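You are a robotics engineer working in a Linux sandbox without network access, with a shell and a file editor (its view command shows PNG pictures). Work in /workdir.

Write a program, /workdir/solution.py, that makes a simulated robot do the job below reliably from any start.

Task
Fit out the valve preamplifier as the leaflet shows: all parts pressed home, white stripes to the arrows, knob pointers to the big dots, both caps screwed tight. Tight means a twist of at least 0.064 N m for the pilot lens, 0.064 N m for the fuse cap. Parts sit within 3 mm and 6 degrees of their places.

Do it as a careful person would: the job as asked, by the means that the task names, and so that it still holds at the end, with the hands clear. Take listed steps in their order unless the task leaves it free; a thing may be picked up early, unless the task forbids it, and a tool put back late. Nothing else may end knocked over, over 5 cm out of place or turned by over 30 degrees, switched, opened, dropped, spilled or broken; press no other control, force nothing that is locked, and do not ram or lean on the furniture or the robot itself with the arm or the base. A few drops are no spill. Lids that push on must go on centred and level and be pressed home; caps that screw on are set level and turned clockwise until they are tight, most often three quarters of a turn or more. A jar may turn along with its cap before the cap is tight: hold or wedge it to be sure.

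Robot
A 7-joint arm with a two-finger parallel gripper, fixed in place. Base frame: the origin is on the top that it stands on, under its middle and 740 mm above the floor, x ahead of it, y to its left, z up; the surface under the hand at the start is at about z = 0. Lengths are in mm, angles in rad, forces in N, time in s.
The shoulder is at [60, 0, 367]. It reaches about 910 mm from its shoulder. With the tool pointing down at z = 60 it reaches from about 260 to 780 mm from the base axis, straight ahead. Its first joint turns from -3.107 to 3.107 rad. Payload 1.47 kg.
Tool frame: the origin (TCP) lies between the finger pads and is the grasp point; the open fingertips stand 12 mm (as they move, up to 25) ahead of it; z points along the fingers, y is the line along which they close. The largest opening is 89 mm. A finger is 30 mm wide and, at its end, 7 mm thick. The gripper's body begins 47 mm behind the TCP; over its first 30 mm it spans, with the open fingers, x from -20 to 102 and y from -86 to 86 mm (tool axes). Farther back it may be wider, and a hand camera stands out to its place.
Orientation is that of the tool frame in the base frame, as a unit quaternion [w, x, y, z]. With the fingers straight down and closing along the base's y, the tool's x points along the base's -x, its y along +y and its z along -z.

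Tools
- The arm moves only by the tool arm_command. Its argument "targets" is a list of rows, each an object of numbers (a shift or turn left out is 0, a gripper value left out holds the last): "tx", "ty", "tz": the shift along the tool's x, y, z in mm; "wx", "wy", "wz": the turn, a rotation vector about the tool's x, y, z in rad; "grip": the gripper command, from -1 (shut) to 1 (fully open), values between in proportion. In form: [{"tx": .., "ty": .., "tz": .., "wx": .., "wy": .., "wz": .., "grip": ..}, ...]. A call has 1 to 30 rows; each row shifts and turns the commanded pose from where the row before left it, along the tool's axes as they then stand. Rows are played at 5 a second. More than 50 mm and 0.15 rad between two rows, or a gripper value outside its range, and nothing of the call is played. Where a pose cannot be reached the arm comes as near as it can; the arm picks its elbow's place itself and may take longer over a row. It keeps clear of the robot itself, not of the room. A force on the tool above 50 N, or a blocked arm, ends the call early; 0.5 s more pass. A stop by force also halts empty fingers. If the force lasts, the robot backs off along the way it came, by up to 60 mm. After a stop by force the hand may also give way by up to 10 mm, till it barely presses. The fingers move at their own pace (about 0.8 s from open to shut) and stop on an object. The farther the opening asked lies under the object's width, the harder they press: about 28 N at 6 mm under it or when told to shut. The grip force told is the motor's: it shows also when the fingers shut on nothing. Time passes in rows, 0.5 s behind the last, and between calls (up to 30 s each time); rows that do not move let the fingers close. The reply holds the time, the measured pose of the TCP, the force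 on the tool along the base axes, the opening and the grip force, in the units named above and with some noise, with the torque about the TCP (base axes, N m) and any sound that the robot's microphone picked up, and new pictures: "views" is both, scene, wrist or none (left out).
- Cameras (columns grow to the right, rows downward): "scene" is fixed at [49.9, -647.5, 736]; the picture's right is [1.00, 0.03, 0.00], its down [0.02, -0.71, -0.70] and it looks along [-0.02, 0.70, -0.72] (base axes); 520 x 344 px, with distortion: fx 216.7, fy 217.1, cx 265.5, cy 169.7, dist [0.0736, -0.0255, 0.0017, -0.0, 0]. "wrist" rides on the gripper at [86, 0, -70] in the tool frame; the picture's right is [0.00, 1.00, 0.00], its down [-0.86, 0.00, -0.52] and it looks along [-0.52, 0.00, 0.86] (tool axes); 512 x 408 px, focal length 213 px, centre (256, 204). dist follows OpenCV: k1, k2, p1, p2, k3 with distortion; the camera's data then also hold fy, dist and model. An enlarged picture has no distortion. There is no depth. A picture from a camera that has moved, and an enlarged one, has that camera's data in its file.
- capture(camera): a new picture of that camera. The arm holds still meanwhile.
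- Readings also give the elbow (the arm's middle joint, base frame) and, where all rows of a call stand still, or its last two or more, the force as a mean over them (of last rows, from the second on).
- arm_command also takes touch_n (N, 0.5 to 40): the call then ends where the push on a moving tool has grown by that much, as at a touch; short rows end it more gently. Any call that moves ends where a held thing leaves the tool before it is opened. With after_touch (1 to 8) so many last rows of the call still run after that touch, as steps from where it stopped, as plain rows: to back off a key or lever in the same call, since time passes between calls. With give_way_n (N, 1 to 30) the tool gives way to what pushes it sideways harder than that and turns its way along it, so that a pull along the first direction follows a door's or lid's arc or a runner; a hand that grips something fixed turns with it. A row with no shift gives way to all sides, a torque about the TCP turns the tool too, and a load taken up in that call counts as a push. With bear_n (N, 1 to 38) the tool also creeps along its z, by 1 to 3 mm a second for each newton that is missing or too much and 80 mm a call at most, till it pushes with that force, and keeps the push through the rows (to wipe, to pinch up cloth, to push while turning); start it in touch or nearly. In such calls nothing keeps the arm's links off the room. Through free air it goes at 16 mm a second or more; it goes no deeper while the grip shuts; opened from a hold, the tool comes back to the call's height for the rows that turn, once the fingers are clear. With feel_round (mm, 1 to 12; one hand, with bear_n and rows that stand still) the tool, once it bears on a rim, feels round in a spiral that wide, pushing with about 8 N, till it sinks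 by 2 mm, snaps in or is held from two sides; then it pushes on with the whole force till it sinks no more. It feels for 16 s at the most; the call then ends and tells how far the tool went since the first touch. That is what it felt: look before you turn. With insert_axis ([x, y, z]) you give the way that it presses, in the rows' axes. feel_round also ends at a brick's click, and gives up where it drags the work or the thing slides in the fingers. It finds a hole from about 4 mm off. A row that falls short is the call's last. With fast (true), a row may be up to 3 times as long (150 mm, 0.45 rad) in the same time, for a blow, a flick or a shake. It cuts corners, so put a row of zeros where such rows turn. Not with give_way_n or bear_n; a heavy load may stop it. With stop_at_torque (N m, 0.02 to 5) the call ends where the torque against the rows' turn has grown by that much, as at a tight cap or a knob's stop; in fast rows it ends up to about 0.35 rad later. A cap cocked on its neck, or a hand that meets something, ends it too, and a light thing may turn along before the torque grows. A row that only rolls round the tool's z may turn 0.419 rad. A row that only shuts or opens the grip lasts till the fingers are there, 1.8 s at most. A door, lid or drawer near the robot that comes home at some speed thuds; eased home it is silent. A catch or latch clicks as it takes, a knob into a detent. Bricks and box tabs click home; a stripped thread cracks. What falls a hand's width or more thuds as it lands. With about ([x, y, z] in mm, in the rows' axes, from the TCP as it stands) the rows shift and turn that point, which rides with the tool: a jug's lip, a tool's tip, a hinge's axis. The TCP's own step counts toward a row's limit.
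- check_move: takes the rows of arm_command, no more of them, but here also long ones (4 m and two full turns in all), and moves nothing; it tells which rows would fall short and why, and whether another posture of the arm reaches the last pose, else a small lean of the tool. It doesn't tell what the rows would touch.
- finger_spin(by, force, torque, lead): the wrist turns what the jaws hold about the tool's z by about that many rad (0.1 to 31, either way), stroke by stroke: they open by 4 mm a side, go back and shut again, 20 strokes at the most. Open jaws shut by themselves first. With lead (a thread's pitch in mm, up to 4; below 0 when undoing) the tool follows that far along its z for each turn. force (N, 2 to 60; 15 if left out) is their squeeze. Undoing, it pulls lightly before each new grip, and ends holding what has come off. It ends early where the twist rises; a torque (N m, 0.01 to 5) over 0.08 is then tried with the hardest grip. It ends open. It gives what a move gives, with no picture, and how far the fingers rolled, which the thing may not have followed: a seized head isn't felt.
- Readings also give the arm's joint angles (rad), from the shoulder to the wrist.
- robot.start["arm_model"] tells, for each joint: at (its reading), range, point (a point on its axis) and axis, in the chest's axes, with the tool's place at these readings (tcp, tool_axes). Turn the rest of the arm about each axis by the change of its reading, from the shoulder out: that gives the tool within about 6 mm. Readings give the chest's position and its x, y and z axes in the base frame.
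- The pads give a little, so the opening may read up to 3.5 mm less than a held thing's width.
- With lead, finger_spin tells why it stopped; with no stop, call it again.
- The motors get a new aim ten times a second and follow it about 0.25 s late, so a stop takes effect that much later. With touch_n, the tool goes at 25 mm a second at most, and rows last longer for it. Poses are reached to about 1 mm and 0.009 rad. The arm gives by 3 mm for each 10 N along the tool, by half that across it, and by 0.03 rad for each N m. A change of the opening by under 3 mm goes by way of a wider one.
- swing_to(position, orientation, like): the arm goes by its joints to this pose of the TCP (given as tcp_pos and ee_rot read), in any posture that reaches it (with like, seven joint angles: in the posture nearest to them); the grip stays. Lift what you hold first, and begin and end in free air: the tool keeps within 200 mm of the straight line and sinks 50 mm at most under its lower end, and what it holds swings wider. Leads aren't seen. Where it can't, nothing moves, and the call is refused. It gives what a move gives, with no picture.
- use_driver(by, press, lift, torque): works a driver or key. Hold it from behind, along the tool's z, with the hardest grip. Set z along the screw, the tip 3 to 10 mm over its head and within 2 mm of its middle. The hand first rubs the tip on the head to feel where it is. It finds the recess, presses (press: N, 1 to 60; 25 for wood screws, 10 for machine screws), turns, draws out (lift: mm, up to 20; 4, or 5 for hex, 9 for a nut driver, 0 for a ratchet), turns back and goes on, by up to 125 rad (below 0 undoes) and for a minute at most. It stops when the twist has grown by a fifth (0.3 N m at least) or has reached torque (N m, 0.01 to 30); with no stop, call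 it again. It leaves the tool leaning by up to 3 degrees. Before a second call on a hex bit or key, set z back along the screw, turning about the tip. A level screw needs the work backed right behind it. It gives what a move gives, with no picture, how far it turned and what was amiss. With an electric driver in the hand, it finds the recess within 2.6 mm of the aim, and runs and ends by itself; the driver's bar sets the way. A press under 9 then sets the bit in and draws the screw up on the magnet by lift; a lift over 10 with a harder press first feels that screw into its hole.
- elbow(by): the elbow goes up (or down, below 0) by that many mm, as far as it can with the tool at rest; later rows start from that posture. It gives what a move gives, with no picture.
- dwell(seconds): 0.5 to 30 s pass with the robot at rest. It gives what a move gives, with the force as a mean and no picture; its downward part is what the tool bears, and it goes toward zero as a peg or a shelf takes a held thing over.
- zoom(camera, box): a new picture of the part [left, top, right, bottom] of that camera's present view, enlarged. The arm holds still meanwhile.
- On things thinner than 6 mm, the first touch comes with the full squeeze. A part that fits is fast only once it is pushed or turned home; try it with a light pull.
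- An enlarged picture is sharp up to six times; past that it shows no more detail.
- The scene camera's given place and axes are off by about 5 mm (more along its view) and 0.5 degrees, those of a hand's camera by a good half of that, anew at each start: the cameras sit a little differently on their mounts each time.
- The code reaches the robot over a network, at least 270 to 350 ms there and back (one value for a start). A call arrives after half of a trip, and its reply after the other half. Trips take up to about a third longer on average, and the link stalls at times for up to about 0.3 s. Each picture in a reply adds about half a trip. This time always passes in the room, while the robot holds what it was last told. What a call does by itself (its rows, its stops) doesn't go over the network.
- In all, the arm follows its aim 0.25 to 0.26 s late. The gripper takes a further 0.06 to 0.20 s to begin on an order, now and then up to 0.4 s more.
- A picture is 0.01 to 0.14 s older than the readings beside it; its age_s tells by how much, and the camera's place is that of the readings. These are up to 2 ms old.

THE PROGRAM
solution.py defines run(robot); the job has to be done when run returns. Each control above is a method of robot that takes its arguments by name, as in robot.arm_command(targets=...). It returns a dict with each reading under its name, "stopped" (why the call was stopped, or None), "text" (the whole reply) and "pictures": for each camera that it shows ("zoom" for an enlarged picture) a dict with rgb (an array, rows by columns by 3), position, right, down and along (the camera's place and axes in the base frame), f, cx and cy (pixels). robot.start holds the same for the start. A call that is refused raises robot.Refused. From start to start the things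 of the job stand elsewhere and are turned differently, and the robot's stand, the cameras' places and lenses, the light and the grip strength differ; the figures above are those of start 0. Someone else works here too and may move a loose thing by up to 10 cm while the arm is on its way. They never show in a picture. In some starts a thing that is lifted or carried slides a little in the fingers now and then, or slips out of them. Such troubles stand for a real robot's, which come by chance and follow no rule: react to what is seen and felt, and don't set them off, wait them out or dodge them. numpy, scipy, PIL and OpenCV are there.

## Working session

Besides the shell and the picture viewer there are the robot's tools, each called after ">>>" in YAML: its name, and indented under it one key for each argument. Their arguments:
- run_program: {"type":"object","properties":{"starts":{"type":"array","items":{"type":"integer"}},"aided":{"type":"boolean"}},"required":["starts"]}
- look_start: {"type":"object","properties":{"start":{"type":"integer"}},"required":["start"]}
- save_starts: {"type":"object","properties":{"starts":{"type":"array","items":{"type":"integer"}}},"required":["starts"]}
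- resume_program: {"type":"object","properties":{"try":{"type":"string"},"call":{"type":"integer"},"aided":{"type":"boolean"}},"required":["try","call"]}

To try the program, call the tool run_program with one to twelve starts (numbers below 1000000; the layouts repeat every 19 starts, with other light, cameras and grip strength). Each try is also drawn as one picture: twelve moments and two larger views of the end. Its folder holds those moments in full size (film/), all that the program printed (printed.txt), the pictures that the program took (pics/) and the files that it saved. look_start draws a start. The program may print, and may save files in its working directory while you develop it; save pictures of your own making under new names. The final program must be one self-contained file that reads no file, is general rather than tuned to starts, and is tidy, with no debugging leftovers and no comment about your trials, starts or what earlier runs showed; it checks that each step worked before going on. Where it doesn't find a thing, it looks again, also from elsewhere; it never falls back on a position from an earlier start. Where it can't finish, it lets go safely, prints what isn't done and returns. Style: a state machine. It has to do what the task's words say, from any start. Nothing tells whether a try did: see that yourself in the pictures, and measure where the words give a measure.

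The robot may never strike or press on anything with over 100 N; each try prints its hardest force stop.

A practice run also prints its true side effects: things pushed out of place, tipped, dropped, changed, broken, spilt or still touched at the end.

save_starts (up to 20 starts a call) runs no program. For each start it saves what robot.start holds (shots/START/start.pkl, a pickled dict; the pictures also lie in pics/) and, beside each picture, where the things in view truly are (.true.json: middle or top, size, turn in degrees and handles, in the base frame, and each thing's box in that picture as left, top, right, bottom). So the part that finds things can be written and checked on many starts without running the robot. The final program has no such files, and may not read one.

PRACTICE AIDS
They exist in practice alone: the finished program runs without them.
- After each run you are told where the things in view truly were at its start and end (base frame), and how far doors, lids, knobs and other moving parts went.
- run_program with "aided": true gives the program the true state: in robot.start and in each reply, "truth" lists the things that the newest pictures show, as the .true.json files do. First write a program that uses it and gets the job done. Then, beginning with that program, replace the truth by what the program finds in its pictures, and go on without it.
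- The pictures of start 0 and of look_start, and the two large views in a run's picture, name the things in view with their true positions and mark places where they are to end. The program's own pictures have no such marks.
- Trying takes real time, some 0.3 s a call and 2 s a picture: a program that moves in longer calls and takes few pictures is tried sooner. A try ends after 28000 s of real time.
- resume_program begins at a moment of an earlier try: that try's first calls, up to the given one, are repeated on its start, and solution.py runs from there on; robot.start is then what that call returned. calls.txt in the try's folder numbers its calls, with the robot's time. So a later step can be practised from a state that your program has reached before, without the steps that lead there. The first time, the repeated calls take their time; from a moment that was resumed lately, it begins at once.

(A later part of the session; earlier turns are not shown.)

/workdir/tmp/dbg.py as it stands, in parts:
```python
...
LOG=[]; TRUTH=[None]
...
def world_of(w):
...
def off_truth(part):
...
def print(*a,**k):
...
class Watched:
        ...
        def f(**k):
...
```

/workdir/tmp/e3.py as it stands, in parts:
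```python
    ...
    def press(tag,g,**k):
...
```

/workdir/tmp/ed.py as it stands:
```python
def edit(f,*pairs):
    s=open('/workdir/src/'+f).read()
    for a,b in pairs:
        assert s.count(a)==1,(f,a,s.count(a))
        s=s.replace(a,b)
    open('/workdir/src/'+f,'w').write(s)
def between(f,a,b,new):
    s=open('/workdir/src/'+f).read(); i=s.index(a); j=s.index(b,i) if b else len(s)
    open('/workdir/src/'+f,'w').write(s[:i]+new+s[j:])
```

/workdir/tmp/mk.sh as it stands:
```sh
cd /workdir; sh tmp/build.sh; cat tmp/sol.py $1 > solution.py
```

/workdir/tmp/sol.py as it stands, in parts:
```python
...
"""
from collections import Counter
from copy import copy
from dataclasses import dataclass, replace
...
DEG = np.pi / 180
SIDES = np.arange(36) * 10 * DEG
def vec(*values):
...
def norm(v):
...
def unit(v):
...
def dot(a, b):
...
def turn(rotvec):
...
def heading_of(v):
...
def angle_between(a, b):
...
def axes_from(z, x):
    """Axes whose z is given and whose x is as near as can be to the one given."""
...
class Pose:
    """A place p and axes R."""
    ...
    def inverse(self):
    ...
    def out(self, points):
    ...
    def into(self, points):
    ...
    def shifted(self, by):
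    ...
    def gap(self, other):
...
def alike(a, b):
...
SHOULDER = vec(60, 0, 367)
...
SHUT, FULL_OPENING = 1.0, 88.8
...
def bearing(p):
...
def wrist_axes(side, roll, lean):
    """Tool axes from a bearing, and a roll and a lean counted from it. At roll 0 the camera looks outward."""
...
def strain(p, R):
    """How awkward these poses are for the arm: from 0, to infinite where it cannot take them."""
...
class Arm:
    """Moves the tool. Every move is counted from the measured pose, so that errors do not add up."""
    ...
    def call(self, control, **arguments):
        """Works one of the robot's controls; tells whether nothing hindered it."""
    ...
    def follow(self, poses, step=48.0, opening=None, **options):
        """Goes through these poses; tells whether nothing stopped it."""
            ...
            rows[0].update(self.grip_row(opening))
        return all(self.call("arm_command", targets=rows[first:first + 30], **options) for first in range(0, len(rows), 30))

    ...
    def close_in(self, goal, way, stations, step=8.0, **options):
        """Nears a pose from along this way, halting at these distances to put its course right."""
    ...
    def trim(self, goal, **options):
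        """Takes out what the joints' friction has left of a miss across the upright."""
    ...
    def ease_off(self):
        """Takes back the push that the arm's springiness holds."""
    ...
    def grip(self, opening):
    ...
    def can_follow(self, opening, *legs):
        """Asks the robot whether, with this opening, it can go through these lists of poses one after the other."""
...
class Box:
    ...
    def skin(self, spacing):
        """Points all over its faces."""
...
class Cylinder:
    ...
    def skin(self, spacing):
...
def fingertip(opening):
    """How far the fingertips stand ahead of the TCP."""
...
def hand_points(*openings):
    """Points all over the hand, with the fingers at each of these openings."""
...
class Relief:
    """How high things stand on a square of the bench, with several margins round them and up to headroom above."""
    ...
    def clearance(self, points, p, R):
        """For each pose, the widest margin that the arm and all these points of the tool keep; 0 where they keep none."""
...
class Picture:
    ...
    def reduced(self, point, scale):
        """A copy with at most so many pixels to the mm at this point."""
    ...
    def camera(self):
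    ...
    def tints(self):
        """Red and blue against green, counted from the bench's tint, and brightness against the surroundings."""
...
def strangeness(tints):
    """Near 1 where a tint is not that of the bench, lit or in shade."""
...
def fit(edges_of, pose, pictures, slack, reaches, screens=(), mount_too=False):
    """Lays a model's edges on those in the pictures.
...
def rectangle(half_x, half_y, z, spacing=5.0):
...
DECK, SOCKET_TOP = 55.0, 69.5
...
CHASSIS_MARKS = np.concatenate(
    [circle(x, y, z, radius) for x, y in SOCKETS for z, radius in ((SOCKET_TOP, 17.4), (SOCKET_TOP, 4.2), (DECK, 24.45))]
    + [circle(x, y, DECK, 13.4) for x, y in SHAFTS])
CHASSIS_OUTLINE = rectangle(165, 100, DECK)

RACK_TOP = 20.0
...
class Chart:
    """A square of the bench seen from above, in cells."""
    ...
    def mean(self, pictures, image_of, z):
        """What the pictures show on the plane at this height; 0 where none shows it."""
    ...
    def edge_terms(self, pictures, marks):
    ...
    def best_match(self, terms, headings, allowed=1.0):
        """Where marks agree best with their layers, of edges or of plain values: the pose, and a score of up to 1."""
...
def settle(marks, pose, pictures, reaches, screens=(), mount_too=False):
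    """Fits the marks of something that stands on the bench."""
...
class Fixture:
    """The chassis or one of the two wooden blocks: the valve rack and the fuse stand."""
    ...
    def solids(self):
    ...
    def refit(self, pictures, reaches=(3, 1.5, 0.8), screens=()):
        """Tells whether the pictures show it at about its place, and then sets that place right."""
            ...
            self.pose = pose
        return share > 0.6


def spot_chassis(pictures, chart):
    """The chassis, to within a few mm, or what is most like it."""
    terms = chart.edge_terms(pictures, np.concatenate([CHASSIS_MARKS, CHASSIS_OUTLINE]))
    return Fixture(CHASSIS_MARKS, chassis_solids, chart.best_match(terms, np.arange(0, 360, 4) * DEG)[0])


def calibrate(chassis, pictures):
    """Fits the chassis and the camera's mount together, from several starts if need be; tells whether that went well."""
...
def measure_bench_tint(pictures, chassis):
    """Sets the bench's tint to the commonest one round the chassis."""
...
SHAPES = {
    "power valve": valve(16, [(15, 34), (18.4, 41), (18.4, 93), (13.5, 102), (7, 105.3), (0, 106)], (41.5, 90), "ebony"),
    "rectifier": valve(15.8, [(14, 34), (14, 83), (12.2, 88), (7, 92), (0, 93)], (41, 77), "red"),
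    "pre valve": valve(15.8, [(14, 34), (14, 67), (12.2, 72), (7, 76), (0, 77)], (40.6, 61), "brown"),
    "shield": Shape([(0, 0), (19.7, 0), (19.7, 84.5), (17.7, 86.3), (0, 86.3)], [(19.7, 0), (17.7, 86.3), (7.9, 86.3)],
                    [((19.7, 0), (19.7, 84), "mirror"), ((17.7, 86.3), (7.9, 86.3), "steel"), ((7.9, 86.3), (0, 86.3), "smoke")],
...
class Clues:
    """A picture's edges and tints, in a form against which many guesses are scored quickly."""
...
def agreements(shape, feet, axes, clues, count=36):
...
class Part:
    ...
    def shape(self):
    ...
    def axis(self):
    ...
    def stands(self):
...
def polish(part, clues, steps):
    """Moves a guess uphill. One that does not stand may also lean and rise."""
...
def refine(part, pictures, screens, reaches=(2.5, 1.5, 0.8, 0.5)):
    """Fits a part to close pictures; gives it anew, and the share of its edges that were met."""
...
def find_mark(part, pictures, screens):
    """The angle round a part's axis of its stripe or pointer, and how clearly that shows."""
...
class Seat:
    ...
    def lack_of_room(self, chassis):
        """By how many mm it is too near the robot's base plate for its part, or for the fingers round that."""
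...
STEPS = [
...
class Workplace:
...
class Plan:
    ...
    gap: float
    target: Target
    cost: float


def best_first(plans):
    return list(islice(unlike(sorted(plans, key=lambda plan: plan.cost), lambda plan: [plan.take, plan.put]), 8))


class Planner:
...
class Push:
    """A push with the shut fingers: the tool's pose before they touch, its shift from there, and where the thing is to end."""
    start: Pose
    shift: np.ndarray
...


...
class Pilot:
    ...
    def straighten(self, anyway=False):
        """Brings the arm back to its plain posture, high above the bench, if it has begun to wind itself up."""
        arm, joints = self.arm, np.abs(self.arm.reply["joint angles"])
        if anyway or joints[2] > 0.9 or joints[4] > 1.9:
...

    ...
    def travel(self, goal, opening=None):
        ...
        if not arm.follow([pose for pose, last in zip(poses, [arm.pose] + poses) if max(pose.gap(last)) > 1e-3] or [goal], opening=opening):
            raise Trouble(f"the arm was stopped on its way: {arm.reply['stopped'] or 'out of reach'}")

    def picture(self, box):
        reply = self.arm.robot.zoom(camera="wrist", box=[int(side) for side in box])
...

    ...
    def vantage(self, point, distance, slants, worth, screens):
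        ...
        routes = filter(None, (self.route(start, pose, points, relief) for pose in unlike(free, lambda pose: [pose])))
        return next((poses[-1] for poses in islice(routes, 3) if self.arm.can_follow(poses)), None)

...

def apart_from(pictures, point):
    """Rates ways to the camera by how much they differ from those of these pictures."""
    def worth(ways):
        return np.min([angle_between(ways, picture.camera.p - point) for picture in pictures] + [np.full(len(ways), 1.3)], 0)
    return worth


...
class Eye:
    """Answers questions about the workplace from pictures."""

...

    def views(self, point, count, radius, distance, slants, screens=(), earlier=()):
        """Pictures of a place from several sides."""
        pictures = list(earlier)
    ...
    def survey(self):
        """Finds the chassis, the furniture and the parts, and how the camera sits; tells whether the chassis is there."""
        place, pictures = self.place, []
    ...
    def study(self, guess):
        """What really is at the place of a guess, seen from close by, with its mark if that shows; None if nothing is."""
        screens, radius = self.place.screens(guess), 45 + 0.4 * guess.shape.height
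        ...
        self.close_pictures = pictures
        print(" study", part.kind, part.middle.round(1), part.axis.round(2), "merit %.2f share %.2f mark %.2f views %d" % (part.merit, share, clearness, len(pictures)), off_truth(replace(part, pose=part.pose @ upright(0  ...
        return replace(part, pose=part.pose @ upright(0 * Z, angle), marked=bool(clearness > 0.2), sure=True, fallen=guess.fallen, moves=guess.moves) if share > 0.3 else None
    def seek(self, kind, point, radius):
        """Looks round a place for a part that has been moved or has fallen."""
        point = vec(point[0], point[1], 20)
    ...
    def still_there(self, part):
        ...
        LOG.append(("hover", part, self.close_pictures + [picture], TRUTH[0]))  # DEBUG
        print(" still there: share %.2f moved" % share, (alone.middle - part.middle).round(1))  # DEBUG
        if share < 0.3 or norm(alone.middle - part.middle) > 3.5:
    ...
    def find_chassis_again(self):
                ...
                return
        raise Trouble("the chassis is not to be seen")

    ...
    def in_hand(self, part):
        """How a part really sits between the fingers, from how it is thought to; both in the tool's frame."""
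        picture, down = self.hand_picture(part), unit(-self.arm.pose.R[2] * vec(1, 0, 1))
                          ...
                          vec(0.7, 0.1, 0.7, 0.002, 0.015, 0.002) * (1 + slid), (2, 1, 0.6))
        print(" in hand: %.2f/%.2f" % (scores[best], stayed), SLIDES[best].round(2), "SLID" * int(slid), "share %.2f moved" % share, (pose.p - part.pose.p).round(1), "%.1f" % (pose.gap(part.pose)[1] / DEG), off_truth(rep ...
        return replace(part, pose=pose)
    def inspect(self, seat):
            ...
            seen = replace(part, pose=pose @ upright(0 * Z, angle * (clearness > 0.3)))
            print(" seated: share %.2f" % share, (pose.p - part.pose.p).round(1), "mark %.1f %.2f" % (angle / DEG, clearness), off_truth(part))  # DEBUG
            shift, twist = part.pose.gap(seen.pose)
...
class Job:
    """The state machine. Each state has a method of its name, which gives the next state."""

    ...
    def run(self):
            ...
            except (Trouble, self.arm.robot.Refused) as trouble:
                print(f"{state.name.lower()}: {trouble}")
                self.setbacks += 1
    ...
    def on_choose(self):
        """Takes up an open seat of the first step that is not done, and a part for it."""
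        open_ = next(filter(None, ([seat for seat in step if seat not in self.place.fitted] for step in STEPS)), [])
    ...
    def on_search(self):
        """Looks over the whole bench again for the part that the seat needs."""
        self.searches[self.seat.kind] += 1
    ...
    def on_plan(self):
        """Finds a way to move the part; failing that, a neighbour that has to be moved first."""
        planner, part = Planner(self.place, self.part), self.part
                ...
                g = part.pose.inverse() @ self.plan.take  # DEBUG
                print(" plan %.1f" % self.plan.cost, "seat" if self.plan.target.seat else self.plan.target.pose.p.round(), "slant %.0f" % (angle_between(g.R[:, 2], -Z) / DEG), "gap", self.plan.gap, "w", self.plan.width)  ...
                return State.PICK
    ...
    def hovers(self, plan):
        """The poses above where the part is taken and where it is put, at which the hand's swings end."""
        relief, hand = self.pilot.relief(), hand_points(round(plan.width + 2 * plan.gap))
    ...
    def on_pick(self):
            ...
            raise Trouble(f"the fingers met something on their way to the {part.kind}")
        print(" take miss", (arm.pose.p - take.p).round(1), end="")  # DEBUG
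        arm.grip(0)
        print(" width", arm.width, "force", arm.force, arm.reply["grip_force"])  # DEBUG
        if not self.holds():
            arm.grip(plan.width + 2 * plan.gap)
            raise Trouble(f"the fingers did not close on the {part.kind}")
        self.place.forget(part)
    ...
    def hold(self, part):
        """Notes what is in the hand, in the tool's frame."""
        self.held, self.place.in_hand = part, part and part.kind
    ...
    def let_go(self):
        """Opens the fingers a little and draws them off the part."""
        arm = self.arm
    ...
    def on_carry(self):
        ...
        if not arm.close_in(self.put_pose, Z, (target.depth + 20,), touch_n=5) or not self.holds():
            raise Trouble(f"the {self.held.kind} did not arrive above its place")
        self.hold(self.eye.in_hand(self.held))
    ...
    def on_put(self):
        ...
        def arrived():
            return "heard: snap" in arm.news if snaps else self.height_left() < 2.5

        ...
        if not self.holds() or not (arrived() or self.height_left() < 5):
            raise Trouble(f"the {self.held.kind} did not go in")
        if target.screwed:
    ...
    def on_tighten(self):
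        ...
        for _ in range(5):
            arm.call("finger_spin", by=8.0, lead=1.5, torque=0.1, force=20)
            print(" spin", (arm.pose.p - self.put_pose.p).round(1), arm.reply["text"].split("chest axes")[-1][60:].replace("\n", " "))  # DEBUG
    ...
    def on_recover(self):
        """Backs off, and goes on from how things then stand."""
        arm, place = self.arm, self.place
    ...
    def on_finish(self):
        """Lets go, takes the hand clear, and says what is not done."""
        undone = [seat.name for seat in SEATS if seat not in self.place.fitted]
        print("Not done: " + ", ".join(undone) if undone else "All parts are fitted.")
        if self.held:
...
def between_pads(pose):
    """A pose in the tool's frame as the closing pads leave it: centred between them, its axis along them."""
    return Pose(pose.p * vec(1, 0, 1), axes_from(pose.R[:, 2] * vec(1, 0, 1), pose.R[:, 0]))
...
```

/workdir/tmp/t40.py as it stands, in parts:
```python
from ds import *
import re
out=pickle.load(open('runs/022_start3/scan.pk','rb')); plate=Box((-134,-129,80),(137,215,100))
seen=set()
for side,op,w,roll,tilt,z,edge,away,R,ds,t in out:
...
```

```bash
cd /workdir/tmp; cat > ed1.py <<'EOF'
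from ed import *
edit('25_fixtures.py',
("CHASSIS_OUTLINE = rectangle(165, 100, DECK)\n",""),
('''        return share > 0.6


def spot_chassis(pictures, chart):
    """The chassis, to within a few mm, or what is most like it."""
    terms = chart.edge_terms(pictures, np.concatenate([CHASSIS_MARKS, CHASSIS_OUTLINE]))
    return Fixture(CHASSIS_MARKS, chassis_solids, chart.best_match(terms, np.arange(0, 360, 4) * DEG)[0])
''','''        return share > 0.6

    def spotted(self, pictures, chart, turns):
        """A copy, turned by one of these angles, where the pictures show what is most like it; good to a few mm."""
        half_x, half_y, half_z = self.solids[0].half
        terms = chart.edge_terms(pictures, np.concatenate([self.marks, rectangle(half_x, half_y, 2 * half_z)]))
        return replace(self, pose=chart.best_match(terms, heading_of(self.pose.R[:, 0]) + turns)[0])
'''))
edit('60_pilot.py',
("""{arm.reply['stopped'] or 'out of reach'}""","{arm.hindrance}"),
("self.arm.can_follow(poses))","self.arm.can_follow(self.opening or self.arm.width, poses))"),
('''    def picture(self, box):''','''    def rise(self):
        """Takes the hand straight up till it is well clear."""
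        self.arm.follow([self.hover(self.arm.pose, self.points(), self.relief())], 20.0)

    def go_above(self, pose, opening=None):
        self.travel(self.hover(pose, self.points(opening), self.relief()), opening)

    def picture(self, box):'''),
('''def apart_from(pictures, point):
    """Rates ways to the camera by how much they differ from those of these pictures."""
    def worth(ways):
        return np.min([angle_between(ways, picture.camera.p - point) for picture in pictures] + [np.full(len(ways), 1.3)], 0)
''','''def apart_from(pictures, point, side):
    """Rates ways to the camera by how much they differ from those of these pictures, and lie to this side."""
    def worth(ways):
        apart = [angle_between(ways, picture.camera.p - point) for picture in pictures]
        return np.min(apart + [np.full(len(ways), 1.3)], 0) + 3 * ways @ side
'''))
edit('55_pushes.py',
('''    """A push with the shut fingers: the tool's pose before they touch, its shift from there, and where the thing is to end."""
    start: Pose''','''    """A push with the shut fingers: the tool's pose before they touch, its shift from there, and where the thing is to end."""
    start: Pose'''))
s=open('/workdir/src/55_pushes.py').read()
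s+='''

def press_pose(place, part):
    """The tool's best pose with the shut fingers on top of a part in its seat."""
    p = np.tile(part.pose.out(Z * (part.shape.height + fingertip(SHUT))), (len(SIDES), 1))
    R, relief = wrist_axes(bearing(p[0]), SIDES, 0 * Z), Relief(place.solids(), p[0], 380, 1.0, MARGINS, 1.5)
    costs = strain(p, R) + crampedness(relief.clearance(hand_points(SHUT), p + 2 * Z, R))
    return next((Pose(p[k], R[k]) for k in cheapest(costs, 1)), None)
'''
open('/workdir/src/55_pushes.py','w').write(s)
EOF
python3 ed1.py
cat > ../src/65_eye.py <<'EOF'


# ------------------------------------------------------------ finding things out

SWEEPS = ([(420, 90, 10, np.linspace(-115, 95, 11)), (330, 270, 0, np.linspace(115, -95, 8))],
          [(420, 270, 10, np.linspace(-95, 115, 11)), (330, 90, 0, np.linspace(95, -115, 8))])
WHOLE_VIEW = (0, 0, 512, 408)
LEAST_MERIT, CLEAR_MARK = 0.11, 0.3
SLIDES = np.array(list(product(range(-6, 15), range(-4, 5), np.arange(-15, 16, 3) * DEG)))


def of_the_bench(pictures):
    return [picture for picture in pictures if strangeness(picture.tints()[::8, ::8]).mean() < 0.95]


def is_real(part, share):
    """Whether enough of its edges were met; the few of a thin part are often met by chance."""
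    return share > (0.3 if part.shape.radius > 4 else 0.58)


def with_mark(part, pictures, screens, most=np.pi):
    """The part, turned by so much at most to where these pictures show its mark, and how clearly they do."""
    angle, clearness = find_mark(part, pictures, screens) if part.shape.mark else (0.0, 1.0)
    return (part.turned(angle), clearness) if clearness > 0.2 and abs(angle) <= most else (part, 0.0)


class Eye:
    """Answers questions about the workplace from pictures."""

    def __init__(self, pilot):
        self.pilot, self.place, self.arm = pilot, pilot.place, pilot.arm
        self.close_pictures = []

    def views(self, point, count, radius, distance, slants, screens=(), earlier=(), side=0 * Z):
        """Pictures of a place from several sides."""
        pictures = list(earlier)
        for _ in range(count):
            picture = self.pilot.view(point, radius, distance, slants, apart_from(pictures, point, side), screens)
            pictures += [picture] * (picture is not None)
        return pictures

    def survey(self):
        """Finds the chassis, the furniture and the parts, and how the camera sits; tells whether the chassis is there."""
        place, pictures = self.place, []
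        for rounds in SWEEPS:
            pictures += self.pilot.sweep(rounds)
            chassis = Fixture(CHASSIS_MARKS, chassis_solids, Pose())
            chassis = chassis.spotted(pictures, Chart(SHOULDER + X * 100, 800, 5.0), np.arange(0, 360, 4) * DEG)
            if calibrate(chassis, pictures):
                break
        else:
            return False
        place.chassis, place.chassis_home = chassis, chassis.pose
        measure_bench_tint(pictures, chassis.pose)
        pictures = of_the_bench(pictures)
        place.take_stock(pictures)
        place.guesses = place.search(pictures, list(SHAPES), chassis.pose.p, 650)
        middle, close = chassis.pose.out(Z * 60), []
        for distance in (330, 200, 260, 200, 330, 220):
            close = self.views(middle, 1, 120 + distance / 4, distance, (0.35, 0.7), earlier=close)
        calibrate(chassis, close + pictures)
        print("survey", place.chassis.pose.p.round(1), "%.1f" % (heading_of(place.chassis.pose.R[:, 0]) / DEG), len(place.loose()), self.pilot.lens.error.round(3))  # DEBUG
        LOG.append(("world", world_of(place), self.pilot.lens))  # DEBUG
        return True

    def identify(self, guess, pictures, screens):
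        """The part that close pictures show at the place of a guess; None if they show none."""
        kinds, clues = list(filter(self.place.missing, SHAPES)), [Clues(picture.reduced(guess.middle, 1.3), []) for picture in pictures]
        found = self.place.search(pictures, kinds, guess.middle, 22, guess.fallen, 1) + [polish(guess, clues, (3, 1.5, 0.75))]
        found = sorted((part for part in found if part.merit > LEAST_MERIT), key=lambda part: -part.merit)[:4]
        fits = [refine(part, pictures, screens) for part in found]
        print(" identify", guess.kind, guess.middle.round(), "%.2f:" % guess.merit, [(part.kind, "%.2f" % part.merit, "%.2f" % share) for part, share in fits])  # DEBUG
        return max((fit for fit in fits if is_real(*fit)), key=lambda fit: fit[0].merit * fit[1], default=[None])[0]

    def study(self, guess):
        """What really is at the place of a guess, seen from close by, with its mark if that shows; None if nothing is."""
        screens, radius = self.place.screens(guess), 45 + 0.4 * guess.shape.height
        slants = (0.6, 0.85) if guess.shape.has_pins and guess.stands else (0.45, 0.7)
        pictures = self.views(guess.middle, 2, radius, 230, slants, screens)
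        part = self.identify(guess, pictures, screens) if pictures else None
        if part is None:
            LOG.append(("nothing", guess, pictures, TRUTH[0]))  # DEBUG
            return None
        for more in (0, 1, 1, 1):
            pictures = self.views(part.middle, more, radius, 230, slants, screens, pictures)
            part, clearness = with_mark(refine(part, pictures, screens)[0], pictures, screens)
            if clearness > CLEAR_MARK:
                break
        self.close_pictures = pictures
        print(" study", part.kind, part.middle.round(1), part.axis.round(2), "mark %.2f views %d" % (clearness, len(pictures)), off_truth(part))  # DEBUG
        return replace(part, marked=bool(clearness), sure=True, fallen=guess.fallen, moves=guess.moves)

    def seek(self, kind, point, radius):
        """Looks round a place for a part that has been moved or has fallen."""
        point, block = vec(point[0], point[1], 20), self.place.block_for(kind)
        if block and block.solids[0].distance(point) < 30:
            self.find_again(block)
        pictures = self.views(point, 3, radius + 40, 330, (0.25, 0.5), self.place.furniture())
        self.add_guesses(pictures, kind, point, radius)

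    def seek_everywhere(self, kind, rounds):
        self.pilot.travel(sweep_pose(*rounds[0][:3], rounds[0][3][0]), FULL_OPENING)
        self.add_guesses(of_the_bench(self.pilot.sweep(rounds)), kind, self.place.chassis.pose.p, 700)

    def add_guesses(self, pictures, kind, point, radius):
        known = [part for part in self.place.loose() if part.sure]
        found = self.place.search(pictures, [kind], point, radius, fallen=True) if pictures else []
        print(" seek", kind, point.round(), radius, [(part.middle.round().tolist(), round(float(part.merit), 2)) for part in sorted(found, key=lambda part: -part.merit)[:4]])  # DEBUG
        self.place.guesses += [replace(part, fallen=True) for part in found if part.merit > 0.07 and not any(map(part.clashes, known))]

    def still_there(self, part):
        """The part as a last picture from above it shows it; None if it is not as it was."""
        picture, screens = self.pilot.picture_of(part.middle, 25 + 0.5 * part.shape.height), self.place.screens(part)
        alone, share = refine(part, [picture], screens)
        turned, clearness = with_mark(alone, [picture], screens)
        LOG.append(("hover", part, self.close_pictures + [picture], TRUTH[0]))  # DEBUG
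        print(" still there: share %.2f moved" % share, (alone.middle - part.middle).round(1), "mark %.1f %.2f" % (turned.pose.gap(alone.pose)[1] / DEG, clearness))  # DEBUG
        if share < 0.3 or norm(alone.middle - part.middle) > 3.5 or (clearness > 0.45 and turned.pose.gap(alone.pose)[1] > 15 * DEG):
            return None
        pictures = self.close_pictures + [picture]
        return with_mark(refine(part, pictures, screens, (1, 0.5))[0], pictures, screens, 10 * DEG)[0]

    def stayed(self, fixture, load):
        """Whether a picture from where the hand is shows a fixture at its known place."""
        picture, below = self.pilot.picture(WHOLE_VIEW), fixture.pose.into(self.arm.pose.p)
        pose, share = settle(fixture.marks, fixture.pose, [picture], (3, 1.5, 0.8), [load] + self.place.solids())
        print(" fixture %.2f" % share, (pose.out(below) - self.arm.pose.p).round(1), end="")  # DEBUG
        return share > 0.6 and norm(pose.out(below) - self.arm.pose.p) < 1.3

    def find_again(self, fixture):
        """Measures a fixture's place anew; tells whether it was found."""
        middle = fixture.pose.out(Z * fixture.marks[0, 2])
        pictures = self.views(middle, 3, fixture.solids[0].bound + 70, 330, (0.2, 0.45))
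        for widely in (False, True):
            seen = fixture.spotted(pictures, Chart(middle, 350, 4.0), np.arange(-60, 61, 3) * DEG) if widely else copy(fixture)
            screens = self.place.fitted_solids(seen.pose) if fixture is self.place.chassis else [part.solid for part in self.place.loose()]
            if seen.refit(pictures, (9, 6, 4, 3, 1.5, 0.8), screens):
                print(" found again", widely, (seen.pose.p - fixture.pose.p).round(1), "%.1f" % (seen.pose.gap(fixture.pose)[1] / DEG))  # DEBUG
                fixture.pose = seen.pose
                return True
        print(" not found again")  # DEBUG
        return False

    def hand_picture(self, part):
        tool = self.arm.pose
        picture = self.pilot.picture_of(tool.out(part.middle), 20 + 0.55 * part.shape.height)
        picture.told = tool.inverse() @ picture.told
        LOG.append(("hand", part, picture, tool, TRUTH[0]))  # DEBUG
        return picture

    def in_hand(self, part):
        """How a part really sits between the fingers, from how it is thought to; both in the tool's frame."""
        picture, down = self.hand_picture(part), unit(-self.arm.pose.R[2] * vec(1, 0, 1))
        pivot, turns = part.pose.p + part.axis * dot(part.axis, 10 * Z - part.pose.p), turn(np.outer(SLIDES[:, 2], Y))
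        feet = pivot + turns @ (part.pose.p - pivot) + SLIDES[:, :2] @ [down, np.cross(down, Y)]
        scores = agreements(part.shape, feet, turns @ part.axis, [Clues(picture.reduced(part.middle, 2.0), [])], 72)[0][:, 0]
        scores = scores * np.exp(-0.15 * norm(SLIDES / vec(14, 4, 0.26)))
        best, slack = scores.argmax(), vec(0.7, 0.1, 0.7, 0.002, 0.015, 0.002)
        pose, share = fit(part.shape.edges, part.pose, [picture], slack, (2, 1, 0.6))
        print(" in hand: %.2f/%.2f" % (scores[best], scores[norm(SLIDES / vec(1, 1, 0.05)) < 1.5].max()), SLIDES[best].round(2), "share %.2f" % share, end="")  # DEBUG
        if scores[best] > 1.25 * scores[norm(SLIDES / vec(1, 1, 0.05)) < 1.5].max():
            slid, its_share = fit(part.shape.edges, Pose(feet[best], turns[best] @ part.pose.R), [picture], 2 * slack, (2, 1, 0.6))
            print(" SLID? %.2f" % its_share, end="")  # DEBUG
            pose = slid if its_share > share + 0.1 else pose
        seen = replace(part, pose=pose)
        turned, clearness = with_mark(seen, [picture], [], 25 * DEG) if part.shape.has_pins else (seen, 0.0)
        print(" moved", (pose.p - part.pose.p).round(1), "%.1f" % (pose.gap(part.pose)[1] / DEG), "mark %.1f %.2f" % (turned.pose.gap(pose)[1] / DEG, clearness), off_truth(replace(part, pose=self.arm.pose @ (turned if clearness > CLEAR_MARK else seen).pose)))  # DEBUG
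        return turned if clearness > CLEAR_MARK else seen

    def inspect(self, seat):
        """The part in a seat, seen from more sides if the first picture leaves doubt; None if it does not show."""
        part = self.place.fitted_part(seat)
        radius, screens = 25 + 0.5 * part.shape.height, self.place.screens(part)
        slants, side = ((0.6, 0.85), part.pose.R[:, 0]) if part.shape.has_pins else ((0.35, 0.6), 0 * Z)
        pictures = [self.pilot.picture_of(part.middle, radius)]
        for more, reaches in ((0, (2, 1)), (1, (2, 1)), (1, (8, 5, 3, 1.5, 0.8))):
            pictures = self.views(part.middle, more, radius, 230, slants, screens, pictures, side)
            pose, share = fit(part.shape.edges, part.pose, pictures, vec(0.7, 0.7, 6, 0.002, 0.002, 0), reaches, screens)
            seen, clearness = with_mark(replace(part, pose=pose), pictures, screens)
            shift, twist = part.pose.gap(seen.pose)
            print(" seated: share %.2f" % share, (pose.p - part.pose.p).round(1), "mark %.1f %.2f" % (twist / DEG, clearness), off_truth(part))  # DEBUG
            if share > 0.45 and clearness > CLEAR_MARK and shift < (4.5 if seat.screwed else 2) and twist < 3 * DEG:
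                break
        LOG.append(("seated", part, pictures, TRUTH[0]))  # DEBUG
        return replace(seen, marked=bool(clearness > CLEAR_MARK)) if share > 0.35 else None
EOF
cat > ../src/70_job.py <<'EOF'


# ----------------------------------------------------------------------- job

class State(Enum):
    SURVEY = auto()
    CHOOSE = auto()
    SEARCH = auto()
    LOOK = auto()
    PLAN = auto()
    MAKE_ROOM = auto()
    SHIFT_CHASSIS = auto()
    PICK = auto()
    CARRY = auto()
    PUT = auto()
    TIGHTEN = auto()
    PRESS = auto()
    CHECK = auto()
    RECOVER = auto()
    REPLAN = auto()
    FINISH = auto()
    END = auto()


MOST_ROUNDS, MOST_SEARCHES, MOST_SETBACKS, MOST_CHASSIS_SHIFTS, MOST_REFITS = 16, 3, 6, 4, 2
HIGHEST_COST, COST_OF_FAILURE = 9.0, 1.5
SEATING_FORCE, TIGHT_TORQUE, LEAST_SCREWING, THREAD_PITCH = 11.0, 0.1, 8.5, 1.5
MOST_TWIST, MOST_HEIGHT = 4.5 * DEG, 2.2


class Job:
    """The state machine. Each state has a method of its name, which gives the next state."""

    def __init__(self, robot):
        self.arm, self.place = Arm(robot), Workplace()
        self.pilot = Pilot(self.arm, self.place)
        self.eye = Eye(self.pilot)
        self.seat = self.part = self.plan = self.held = None
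        self.early, self.stuck, self.failed = [], [], []
        self.tries, self.setbacks, self.pressed = Counter(), 0, False

    def run(self):
        state = State.SURVEY
        while state is not State.END:
            try:
                state = getattr(self, "on_" + state.name.lower())()
            except (Trouble, self.arm.robot.Refused) as trouble:
                print(f"{state.name.lower()}: {trouble}")
                self.setbacks += 1
                self.failed += [self.plan] * (state in (State.PICK, State.CARRY, State.PUT))
                state = State.END if state is State.FINISH else State.RECOVER if self.setbacks <= MOST_SETBACKS else State.FINISH

    def may_try(self, what, most):
        """Counts a try at something; tells whether it is one of the first so many."""
        self.tries[what] += 1
        return self.tries[what] <= most

    # Finding the next part and a way to move it

    def on_survey(self):
        if not self.eye.survey():
            return State.FINISH
        self.early = hemmed_in_later(self.place)
        print("early", [part.kind for part in self.early])  # DEBUG
        return State.CHOOSE

    def on_choose(self):
        """Takes up an open seat of the first step that is not done, and a part for it."""
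        place = self.place
        open_ = [seat for seat in SEATS if seat not in place.fitted]
        if not open_:
            return State.FINISH
        step = next(step for step in STEPS if open_[0] in step)
        self.seat = min((seat for seat in step if seat in open_), key=lambda seat: self.tries[seat] // 4)
        self.setbacks, self.stuck = 0, []
        if any(seat.lack_of_room(place.chassis.pose) for seat in open_) and self.may_try("shift", MOST_CHASSIS_SHIFTS):
            return State.SHIFT_CHASSIS
        if not self.may_try(self.seat, MOST_ROUNDS):
            return State.FINISH
        loose = place.loose()
        self.part = next(iter([part for part in loose if part in self.early] + [part for part in loose if part.kind == self.seat.kind]), None)
        print("==", self.seat.name, "t", round(self.arm.reply["t"]))  # DEBUG
        return State.LOOK if self.part else State.SEARCH

    def on_search(self):
        """Looks over the whole bench again for the part that the seat needs."""
        kind = self.seat.kind
        if not self.may_try(kind, MOST_SEARCHES):
            return State.FINISH
        self.eye.seek_everywhere(kind, SWEEPS[self.tries[kind] % 2])
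        return State.CHOOSE

    def on_look(self):
        guess, self.part = self.part, self.eye.study(self.part)
        self.place.forget(guess)
        if self.part:
            self.place.note(self.part)
        if self.part and self.part.kind == guess.kind:
            return State.PLAN
        if guess.sure or (guess.merit > 0.14 and not guess.fallen):
            self.eye.seek(guess.kind, guess.middle, 130)
        return State.CHOOSE

    def on_plan(self):
        """Finds a way to bring the part to its seat, or else to a place from which it can be taken better."""
        planner, part = Planner(self.place, self.part), self.part
        wanted = part.kind == self.seat.kind and part.marked
        choices = [(lambda: [seat_target(self.place, self.seat)] * wanted, 0), (planner.standing_targets, 1.3), (planner.lying_targets, 3.2)]
        for again in (False, True):
            self.pilot.straighten(anyway=again)
            self.plan, bound = None, HIGHEST_COST
            for targets, least in choices[:2 if part.stands else 3]:
                if bound > least + 0.7 * part.moves:
                    better = sorted((plan for plan in planner.plans(targets()) if self.rating(plan) < bound), key=self.rating)
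                    self.plan = next(filter(self.is_possible, better), self.plan)
                    bound = self.rating(self.plan) if self.plan else bound
            if self.plan:
                g = part.pose.inverse() @ self.plan.take  # DEBUG
                print(" plan %.1f" % self.plan.cost, "seat" if self.plan.target.seat else self.plan.target.pose.p.round(), "slant %.0f" % (angle_between(g.R[:, 2], -Z) / DEG), "gap", self.plan.gap, "w", self.plan.width)  # DEBUG
                return State.PICK
        print(" no plan; take cost %.1f" % planner.take_cost)  # DEBUG
        LOG.append(("noplan", world_of(self.place), part))  # DEBUG
        return State.MAKE_ROOM

    def rating(self, plan):
        """A plan's cost, and more for each one like it that has failed."""
        return plan.cost + COST_OF_FAILURE * sum(alike(plan.take, other.take) or alike(plan.put, other.put) for other in self.failed)

    def hovers(self, plan):
        """The poses above where the part is taken and where it is put, at which the hand's swings end."""
        relief, hand = self.pilot.relief(), hand_points(round(plan.opening))
        load = (plan.put.inverse() @ plan.goal).out(self.part.shape.skin())
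        return (self.pilot.hover(plan.take.shifted(40 * way_out(plan.take.R)), hand, relief),
                self.pilot.hover(plan.put.shifted(Z * (plan.target.depth + 25)), np.r_[hand, load], relief))

    def is_possible(self, plan):
        first, second = self.hovers(plan)
        relief, hand = self.pilot.relief(), hand_points(round(plan.opening))
        legs = [self.pilot.route(*ends, hand, relief) for ends in ((self.arm.pose, first), (first, second))]
        return all(legs) and self.arm.can_follow(plan.opening, legs[0] + [plan.take], legs[1] + [plan.put])

    # Making room

    def on_make_room(self):
        """Frees a part that cannot be taken: by moving a neighbour first, or else by pushing the part."""
        place, part = self.place, self.part
        self.stuck.append(part)
        enough = min(Planner(place, part).take_cost - 1, HIGHEST_COST)
        for other in sorted((other for other in place.loose() if other not in self.stuck), key=lambda other: norm(other.middle - part.middle))[:4]:
            if Planner(place, part, place.solids([part, other])).take_cost < enough:
                print(" neighbour", other.kind)  # DEBUG
                self.part = other
                return State.LOOK
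        for part in self.stuck:
            outcome = self.shove(part_pushes(place, part), 12)
            if outcome:
                place.forget(part)
                self.part = replace(part, pose=outcome, fallen=True)
                place.note(self.part)
                return State.LOOK
        return State.CHOOSE

    def on_shift_chassis(self):
        """Pushes the chassis a little, to get a seat away from the robot's base plate."""
        chassis = self.place.chassis
        outcome = self.shove(chassis_pushes(self.place), 35)
        if outcome:
            chassis.pose = outcome
            if not self.eye.find_again(chassis):
                raise Trouble("the chassis is not to be seen")
        return State.CHOOSE

    def shove(self, pushes, force):
        """Does the first of these pushes that the arm can do; gives its outcome, or None if there is none."""
        arm, pilot, hand = self.arm, self.pilot, hand_points(SHUT)
        pilot.straighten(anyway=True)
        for push in pushes[:12]:
            back, relief = -push.start.R[:, 2], pilot.relief()
            route = pilot.route(arm.pose, pilot.hover(push.start.shifted(40 * back), hand, relief), hand, relief)
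            if route and arm.can_follow(SHUT, route + [push.start], [push.start.shifted(push.shift)]):
                print(" push %.1f" % push.cost, push.start.p.round(), push.shift.round(), back.round(2))  # DEBUG
                pilot.travel(route[-1], SHUT)
                if not arm.close_in(push.start, back, (40,), 20.0) or not arm.close_in(push.start, back, (15, 0), touch_n=6):
                    raise Trouble(f"the fingers met something on their way to a push: {arm.hindrance}")
                arm.follow([push.start.shifted(push.shift)], 4.0, touch_n=force)
                print(" pushed", (arm.pose.p - push.start.p).round(1), arm.force, arm.hindrance)  # DEBUG
                arm.close_in(arm.pose.shifted(-5 * unit(push.shift)), back, (0, 40), 10.0)
                pilot.rise()
                return push.outcome
        print(" no push among", len(pushes))  # DEBUG
        return None

    # Moving a part

    def on_pick(self):
        arm, plan = self.arm, self.plan
        self.pilot.travel(self.hovers(plan)[0], plan.opening)
        part = self.eye.still_there(self.part)
        if part is None:
            return State.LOOK if self.may_try((self.seat, "look"), MOST_ROUNDS) else State.FINISH
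        take, way = part.pose @ self.part.pose.inverse() @ plan.take, way_out(plan.take.R)
        if not (arm.close_in(take, way, (40,), 20.0) and arm.close_in(take, way, (20, 4, 1, 0), touch_n=6)) or norm(arm.pose.p - take.p) > 3:
            raise Trouble(f"the fingers did not get to the {part.kind}: {arm.hindrance}")
        print(" take miss", (arm.pose.p - take.p).round(1), end="")  # DEBUG
        arm.grip(0)
        print(" width", arm.width, "force", arm.force, arm.reply["grip_force"])  # DEBUG
        if not self.holds():
            arm.grip(plan.opening)
            raise Trouble(f"the fingers did not close on the {part.kind}")
        self.place.forget(self.part)
        self.hold(replace(part, pose=between_pads(arm.pose.inverse() @ part.pose)))
        self.eye.hand_picture(self.held)  # DEBUG
        if not arm.shift(way * 30, 10.0):
            raise Trouble(f"the {part.kind} did not come up: {arm.hindrance}")
        return State.CARRY

    def hold(self, part):
        """Notes what is in the hand, in the tool's frame."""
        self.held, self.place.in_hand = part, part and part.kind
        self.pilot.load = part.pose.out(part.shape.skin()) if part else np.zeros((0, 3))

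    def holds(self):
        return -4.5 < self.arm.width - self.plan.width < 5

    def let_go(self):
        """Opens the fingers a little and draws them off the part."""
        arm = self.arm
        arm.ease_off()
        arm.grip(self.plan.width + 2 * RELEASE_GAP)
        self.hold(None)
        arm.shift(way_out(arm.pose.R) * 30, 10.0)
        self.pilot.rise()

    @property
    def carried(self):
        """The part in the hand, in the base frame."""
        return replace(self.held, pose=self.arm.pose @ self.held.pose)

    @property
    def put_pose(self):
        return self.plan.goal @ self.held.pose.inverse()

    def height_left(self):
        return self.arm.pose.p[2] - self.put_pose.p[2]

    def on_carry(self):
        """Brings the part just above its target, and measures there where that is and how the part sits in the hand."""
        arm, plan, target, fixture = self.arm, self.plan, self.plan.target, self.plan.target.fixture
        self.pilot.go_above(self.put_pose.shifted(Z * (target.depth + 25)))
        if fixture and not self.eye.stayed(fixture, self.carried.solid):
            before, aimed_at = fixture.pose, plan.goal
            if not self.eye.find_again(fixture):
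                raise Trouble(f"the place for the {self.held.kind} is not to be seen")
            plan.goal = fixture.pose @ before.inverse() @ aimed_at
            if norm(plan.goal.p - aimed_at.p) > 10:
                raise Trouble(f"the place for the {self.held.kind} has moved")
            self.pilot.go_above(self.put_pose.shifted(Z * (target.depth + 25)))
        if not arm.close_in(self.put_pose, Z, (target.depth + 20,), touch_n=5) or not self.holds():
            raise Trouble(f"the {self.held.kind} did not arrive above its place")
        before = self.put_pose
        self.hold(self.eye.in_hand(self.held))
        shift, twist = before.gap(self.put_pose)
        if shift > 6 or twist > 7 * DEG:
            raise Trouble(f"the {self.held.kind} has shifted in the fingers")
        return State.PUT

    def on_put(self):
        arm, target, put = self.arm, self.plan.target, self.put_pose
        snaps, arm.news = target.seat is not None and target.seat.snaps, ""

        def arrived():
            return "heard: snap" in arm.news if snaps else self.height_left() < 2.5

        free = arm.close_in(put, Z, (target.depth + 9, target.depth + 4), touch_n=5)
        print(" trim", end="")  # DEBUG
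        free = free and arm.trim(put.shifted(Z * (target.depth + 3)), touch_n=5)
        if free and arm.close_in(put, Z, np.arange(17, target.depth - 6, 20)[::-1], 4.0, touch_n=5):
            arm.follow([put.shifted(-Z * (6 if snaps else 0 if target.seat and target.seat.short else 3))], 1.5, touch_n=SEATING_FORCE if snaps else 3)
        print(" put", (arm.pose.p - put.p).round(1), arm.force, "snap" in arm.news, end="")  # DEBUG
        if target.depth and not arrived() and self.holds():
            if self.height_left() < 4:
                arm.follow([put.shifted(-Z * 9)], 1.5, touch_n=SEATING_FORCE)
            else:
                arm.ease_off()
                arm.call("arm_command", targets=[{}] * 3, bear_n=SEATING_FORCE, feel_round=4, insert_axis=(-Z @ arm.pose.R).tolist())
            print(" felt", (arm.pose.p - put.p).round(1), arm.force, "snap" in arm.news, str(arm.reply["stopped"])[:90], end="")  # DEBUG
        print()  # DEBUG
        if not self.holds() or not (arrived() or self.height_left() < 5):
            raise Trouble(f"the {self.held.kind} did not go in")
        if target.screwed:
            return State.TIGHTEN
        if not target.seat:
            self.place.note(replace(self.held, pose=self.plan.goal, moves=self.held.moves + 1))
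            self.let_go()
            return State.CHOOSE
        home = snaps and arrived()
        self.leave_in_seat()
        return State.CHECK if home else State.PRESS

    def leave_in_seat(self):
        self.place.fitted.append(self.seat)
        self.failed, self.pressed = [], False
        self.let_go()

    def on_tighten(self):
        """Screws a cap down. One that binds early or never gets tight is taken off again."""
        arm, rolled = self.arm, 0.0
        arm.ease_off()
        for _ in range(3):
            arm.call("finger_spin", by=8.0, lead=THREAD_PITCH, torque=TIGHT_TORQUE, force=20)
            rolled += abs(float(re.search(r"fingers rolled: (\S+)", arm.reply["text"])[1]))
            print(" spin", (arm.pose.p - self.put_pose.p).round(1), rolled, arm.reply["stopped"])  # DEBUG
            if "rose" in arm.reply["text"]:
                break
        least = LEAST_SCREWING if self.may_try((self.seat, "screw"), 1) else LEAST_SCREWING / 2
        if "rose to the torque" in arm.reply["text"] and rolled > least:
            self.leave_in_seat()
            return State.CHECK
        arm.call("finger_spin", by=-min(rolled + 4, 30), lead=-THREAD_PITCH, force=30)
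        arm.grip(0)
        raise Trouble(f"the {self.held.kind} did not screw down as it should")

    # Making sure

    def on_press(self):
        """Presses a part home from above with the fingers shut, and feels how high it stands."""
        arm, part = self.arm, self.place.fitted_part(self.seat)
        press, self.pressed = press_pose(self.place, part), True
        if press is None:
            return State.CHECK
        self.pilot.go_above(press.shifted(Z * 30), SHUT)
        if arm.close_in(press, Z, (20, 14), touch_n=5):
            arm.follow([press.shifted(-Z * 8)], 1.5, touch_n=SEATING_FORCE + 4 if self.seat.snaps else 5)
        height = arm.pose.p[2] - press.p[2]
        print(" pressed", (arm.pose.p - press.p).round(1), arm.force)  # DEBUG
        arm.follow([press.shifted(Z * 50)], 20.0)
        arm.grip(50)
        if abs(height) < MOST_HEIGHT + 1:
            return State.CHECK
        return self.reopen_seat(replace(part, pose=part.pose.shifted(Z * max(height, 0))))

    def on_check(self):
        """Looks whether the part sits home and, if it has a mark, faces the right way."""
        due, seen = self.place.fitted_part(self.seat), self.eye.inspect(self.seat)
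        if not self.pressed and not self.seat.screwed and (seen is None or seen.pose.p[2] > due.pose.p[2] + MOST_HEIGHT):
            return State.PRESS
        if seen and seen.marked and due.pose.gap(seen.pose)[1] > MOST_TWIST and self.may_try((self.seat, "refit"), MOST_REFITS):
            return self.reopen_seat(due.turned(heading_of(due.pose.into(seen.pose.out(100 * X)))))
        return State.CHOOSE

    def reopen_seat(self, part):
        """Counts what is in the seat as a loose part again."""
        print(f"the {self.seat.name} does not sit right")
        self.place.fitted.remove(self.seat)
        self.part = replace(part, sure=True, merit=1.0, fallen=True)
        self.place.note(self.part)
        return State.LOOK

    # When something has gone wrong

    def on_recover(self):
        """Backs off, and goes on from how things then stand."""
        arm, place = self.arm, self.place
        lost, lost_at = place.in_hand if self.held and not self.holds() else None, arm.pose.p
        print(" recover", arm.pose.p.round(), arm.force, arm.width, arm.reply["stopped"], arm.reply["joint angles"], self.held and off_truth(self.carried))  # DEBUG
        if lost:
            self.hold(None)
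        arm.shift((Z if self.held else way_out(arm.pose.R)) * 40, 10.0)
        if not place.chassis:
            return State.SURVEY
        self.pilot.rise()
        self.pilot.straighten(anyway=True)
        if lost:
            self.eye.seek(lost, lost_at, 200)
        return State.REPLAN if self.held else State.CHOOSE

    def on_replan(self):
        """Finds a new way for the part in the hand: to its seat once more, after that to some free place."""
        planner, tool, width = Planner(self.place, self.carried), self.arm.pose, self.plan.width
        again = [seat_target(self.place, self.seat)] * (self.plan.target.seat is not None and self.setbacks < 3)
        plans = planner.plans_as_held(tool, width, again) or planner.plans_as_held(tool, width, planner.standing_targets() + planner.lying_targets())
        if not plans:
            return State.FINISH
        self.plan = min(plans, key=lambda plan: plan.cost + COST_OF_FAILURE * sum(alike(plan.put, other.put) for other in self.failed))
        print(" replan %.1f" % self.plan.cost, "seat" if self.plan.target.seat else self.plan.goal.p.round())  # DEBUG
        return State.CARRY

    def on_finish(self):
        """Lets go, takes the hand clear, and says what is not done."""
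        undone = [seat.name for seat in SEATS if seat not in self.place.fitted]
        print("Not done: " + ", ".join(undone) if undone else "All parts are fitted.")
        if self.held:
            self.arm.shift(-Z * self.arm.pose.p[2], 10.0, touch_n=4)
            self.let_go()
        self.arm.shift(Z * max(260 - self.arm.pose.p[2], 0))
        return State.END


def between_pads(pose):
    """A pose in the tool's frame as the closing pads leave it: centred between them, its axis along them."""
    return Pose(pose.p * vec(1, 0, 1), axes_from(pose.R[:, 2] * vec(1, 0, 1), pose.R[:, 0]))


def run(robot):
    Job(robot).run()
EOF
python3 - <<'EOF'
from ed import *
edit('00_head.py',("from collections import Counter\n","import re\nfrom collections import Counter\n"))
edit('50_grips.py',('''    target: Target
    cost: float

''','''    target: Target
    cost: float

    @property
    def opening(self):
        return self.width + 2 * self.gap

'''))
EOF
cd ..; sh tmp/mk.sh tmp/dbg.py; python3 -m pyflakes tmp/sol.py 2>&1 | head; python3 -c "import solution"; grep -h "heard" runs/021_start*/texts.txt | grep -o "heard: [^|]*" | cut -c1-60 | sed 's/[0-9.]\+/N/g' | sort | uniq -c | sort -rn | head; grep -h "finger_spin" runs/021_start60/texts.txt | head -2
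```

```text
python3.13: No module named pyflakes
    114 heard: snap stopped in row N: the force on the tool changed
     10 heard: snap stopped in row N: it sank and bears again, or is
      9 heard: snap stops so far: N, the hardest at N N stopped in 
      7 heard: snap hardest press of base, trunk or arm so far: N N
      4 heard: snap
694 finger_spin 1261.5 [622.9, -110.7, 93.2] [-0.6, 0.3, -0.5] 37.3 [-0.07, 0.689, -0.14, 1.789, 0.157, 0.679, 0.651] | fingers rolled: 7.994 strokes: 4
695 finger_spin 1287.3 [622.8, -110.8, 92.8] [0.7, -0.1, -0.5] 36.7 [-0.01, 0.693, -0.206, 1.796, 0.236, 0.672, 0.859] | fingers rolled: 4.294 strokes: 4 stopped: the twist at the wrist rose to the torque asked for
```

```bash
cd /workdir/tmp; python3 - <<'EOF'
from ed import *
edit('70_job.py',
("MOST_ROUNDS, MOST_SEARCHES, MOST_SETBACKS, MOST_CHASSIS_SHIFTS, MOST_REFITS = 16,","MOST_LOOKS, MOST_SEARCHES, MOST_SETBACKS, MOST_CHASSIS_SHIFTS, MOST_REFITS = 20,"),
("""        if not self.may_try(self.seat, MOST_ROUNDS):
            return State.FINISH
        loose""","        loose"),
("""    def on_look(self):
""","""    def on_look(self):
        if not self.may_try(self.seat, MOST_LOOKS):
            return State.FINISH
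"""),
("""            return State.LOOK if self.may_try((self.seat, "look"), MOST_ROUNDS) else State.FINISH""","            return State.LOOK"),
("self.reopen_seat(due.turned(heading_of(due.pose.into(seen.pose.out(100 * X)))))","self.reopen_seat(due)"),
("        for part in self.stuck:\n","        for part in [part for part in self.stuck if part in place.loose()]:\n"),
("take_cost - 1, HIGHEST_COST)","take_cost, HIGHEST_COST - 2) - 1"),
)
EOF
cd ..; sh tmp/mk.sh tmp/dbg.py; python3 -c "import solution"
cat > tmp/lint.py <<'EOF'
# crude undefined-name / unused-name check
import ast,sys,builtins,symtable
src=open(sys.argv[1]).read(); tree=ast.parse(src)
top=symtable.symtable(src,'x','exec'); G={s.get_name() for s in top.get_symbols() if s.is_assigned() or s.is_imported() or s.is_namespace()}
used=set()
def walk(t):
    for s in t.get_symbols():
        if s.is_referenced() and (s.is_global() or t is top):
            used.add(s.get_name())
            if s.get_name() not in G and not hasattr(builtins,s.get_name()): print('undefined',s.get_name(),'in',t.get_name())
        if t.get_type()=='function' and s.is_local() and not s.is_referenced() and not s.is_parameter() and s.get_name()!='_' and not any(s.get_name() in [x.get_name() for x in c.get_symbols()] for c in t.get_children()): print('unused local',s.get_name(),'in',t.get_name())
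    for c in t.get_children(): walk(c)
walk(top); print('unused globals',sorted(G-used))
attrs={n.attr for n in ast.walk(tree) if isinstance(n,ast.Attribute)}
print('unused methods',[f.name for c in tree.body if isinstance(c,ast.ClassDef) for f in c.body if isinstance(f,ast.FunctionDef) and f.name not in attrs and not f.name.startswith(('on_','__'))])
EOF
grep -v "# DEBUG" tmp/sol.py > tmp/final.py; python3 tmp/lint.py tmp/final.py; python3 tmp/lint.py solution.py | grep undefined; cat tmp/t25.py | head -50; sed -n 60,100p tmp/ds.py
```

```text
unused local tip in finger_solids
unused local gap in finger_solids
unused local wrist in arm_room
unused local forearm in arm_room
unused local aside in arm_room
unused local sloping in leaflet_solids
unused local pose in find_leaflet
unused local screens in search
unused local shape in lying_targets
unused local share in slides_freely
unused local top in part_pushes
unused local then in part_pushes
unused local rise in route
unused local known in add_guesses
unused local relief in is_possible
unused local hand in is_possible
unused globals ['TO_BIG_DOT', 'run']
unused methods []
from ds import *
def desc(pl,part):
    if pl is None: return '-'
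    g=part.pose.inverse()@pl.take; r,l=wrist_parts(pl.take.p,pl.take.R); r2,l2=wrist_parts(pl.put.p,pl.put.R)
    return '%.1f(sl%.0f c%.0f)'%(pl.cost,angle_between(g.R[:,2],-Z)/DEG*np.sign(g.R[2,0]),contact_length([x for x in part.shape.waists if 2*x[0]==pl.width][0],g))
def layout(s,verbose=True):
    w=cached(s); out=[]
    for seat in SEATS:
        t0=time.time(); res=[]
        for part in [p for p in w.loose() if p.kind==seat.kind]:
            if not part.stands and part.axis[2]<.9: part.pose=Pose(part.pose.p,axes_from(part.axis,Z))
            P=Planner(w,part); f=lambda T:(P.plans(T)+[None])[0]
            d=f([seat_target(w,seat)]); st=ly=None
            if d is None or d.cost>1.5: st=f(P.standing_targets())
            if d is None and st is None: ly=f(P.lying_targets())
            res.append((min([x.cost for x in (d,st,ly) if x]+[99]),part,d,st,ly))
            if res[-1][0]<1.5: break
        if not res: print(s,seat.name,'NO PART'); w.fitted.append(seat); continue
        c,part,d,st,ly=min(res,key=lambda r:r[0])
        if verbose or c>2: print(s,seat.name,part.middle.round(),'r%.0f'%stretch(part.middle),'up' if part.stands else 'ly%.0f'%(wrap(heading_of(-part.axis)-bearing(part.middle))/DEG),desc(d,part),desc(st,part),desc(ly,part),'%.1fs'%(time.time()-t0))
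        w.forget(part); w.fitted.append(seat)
if __name__=='__main__':
    for s in sys.argv[2:]: layout(int(s),sys.argv[1]=='v')
    return w
def cached(s): return place_of(unplain(pickle.load(open(f'/workdir/tmp/world{s}.pk','rb'))))
def stream(d):
    with open(d+'/log.pk','rb') as f:
        while True:
            try: yield unplain(pickle.load(f))
            except EOFError: return
def overlay(pic,part,size=200,pose=None):
    im=gam(pic.rgb); pose=pose or part.pose
    e=pic.project(pose.out(part.shape.edges(pose.into(pic.camera.p),2)[0]))
    k=size/im.shape[0]; im=cv2.resize(im,None,fx=k,fy=k,interpolation=cv2.INTER_AREA)
    for q in ((e+.5)*k-.5).round().astype(int):
        if 0<=q[0]<im.shape[1] and 0<=q[1]<im.shape[0]: im[q[1],q[0]]=(0,255,255)
    return im
```

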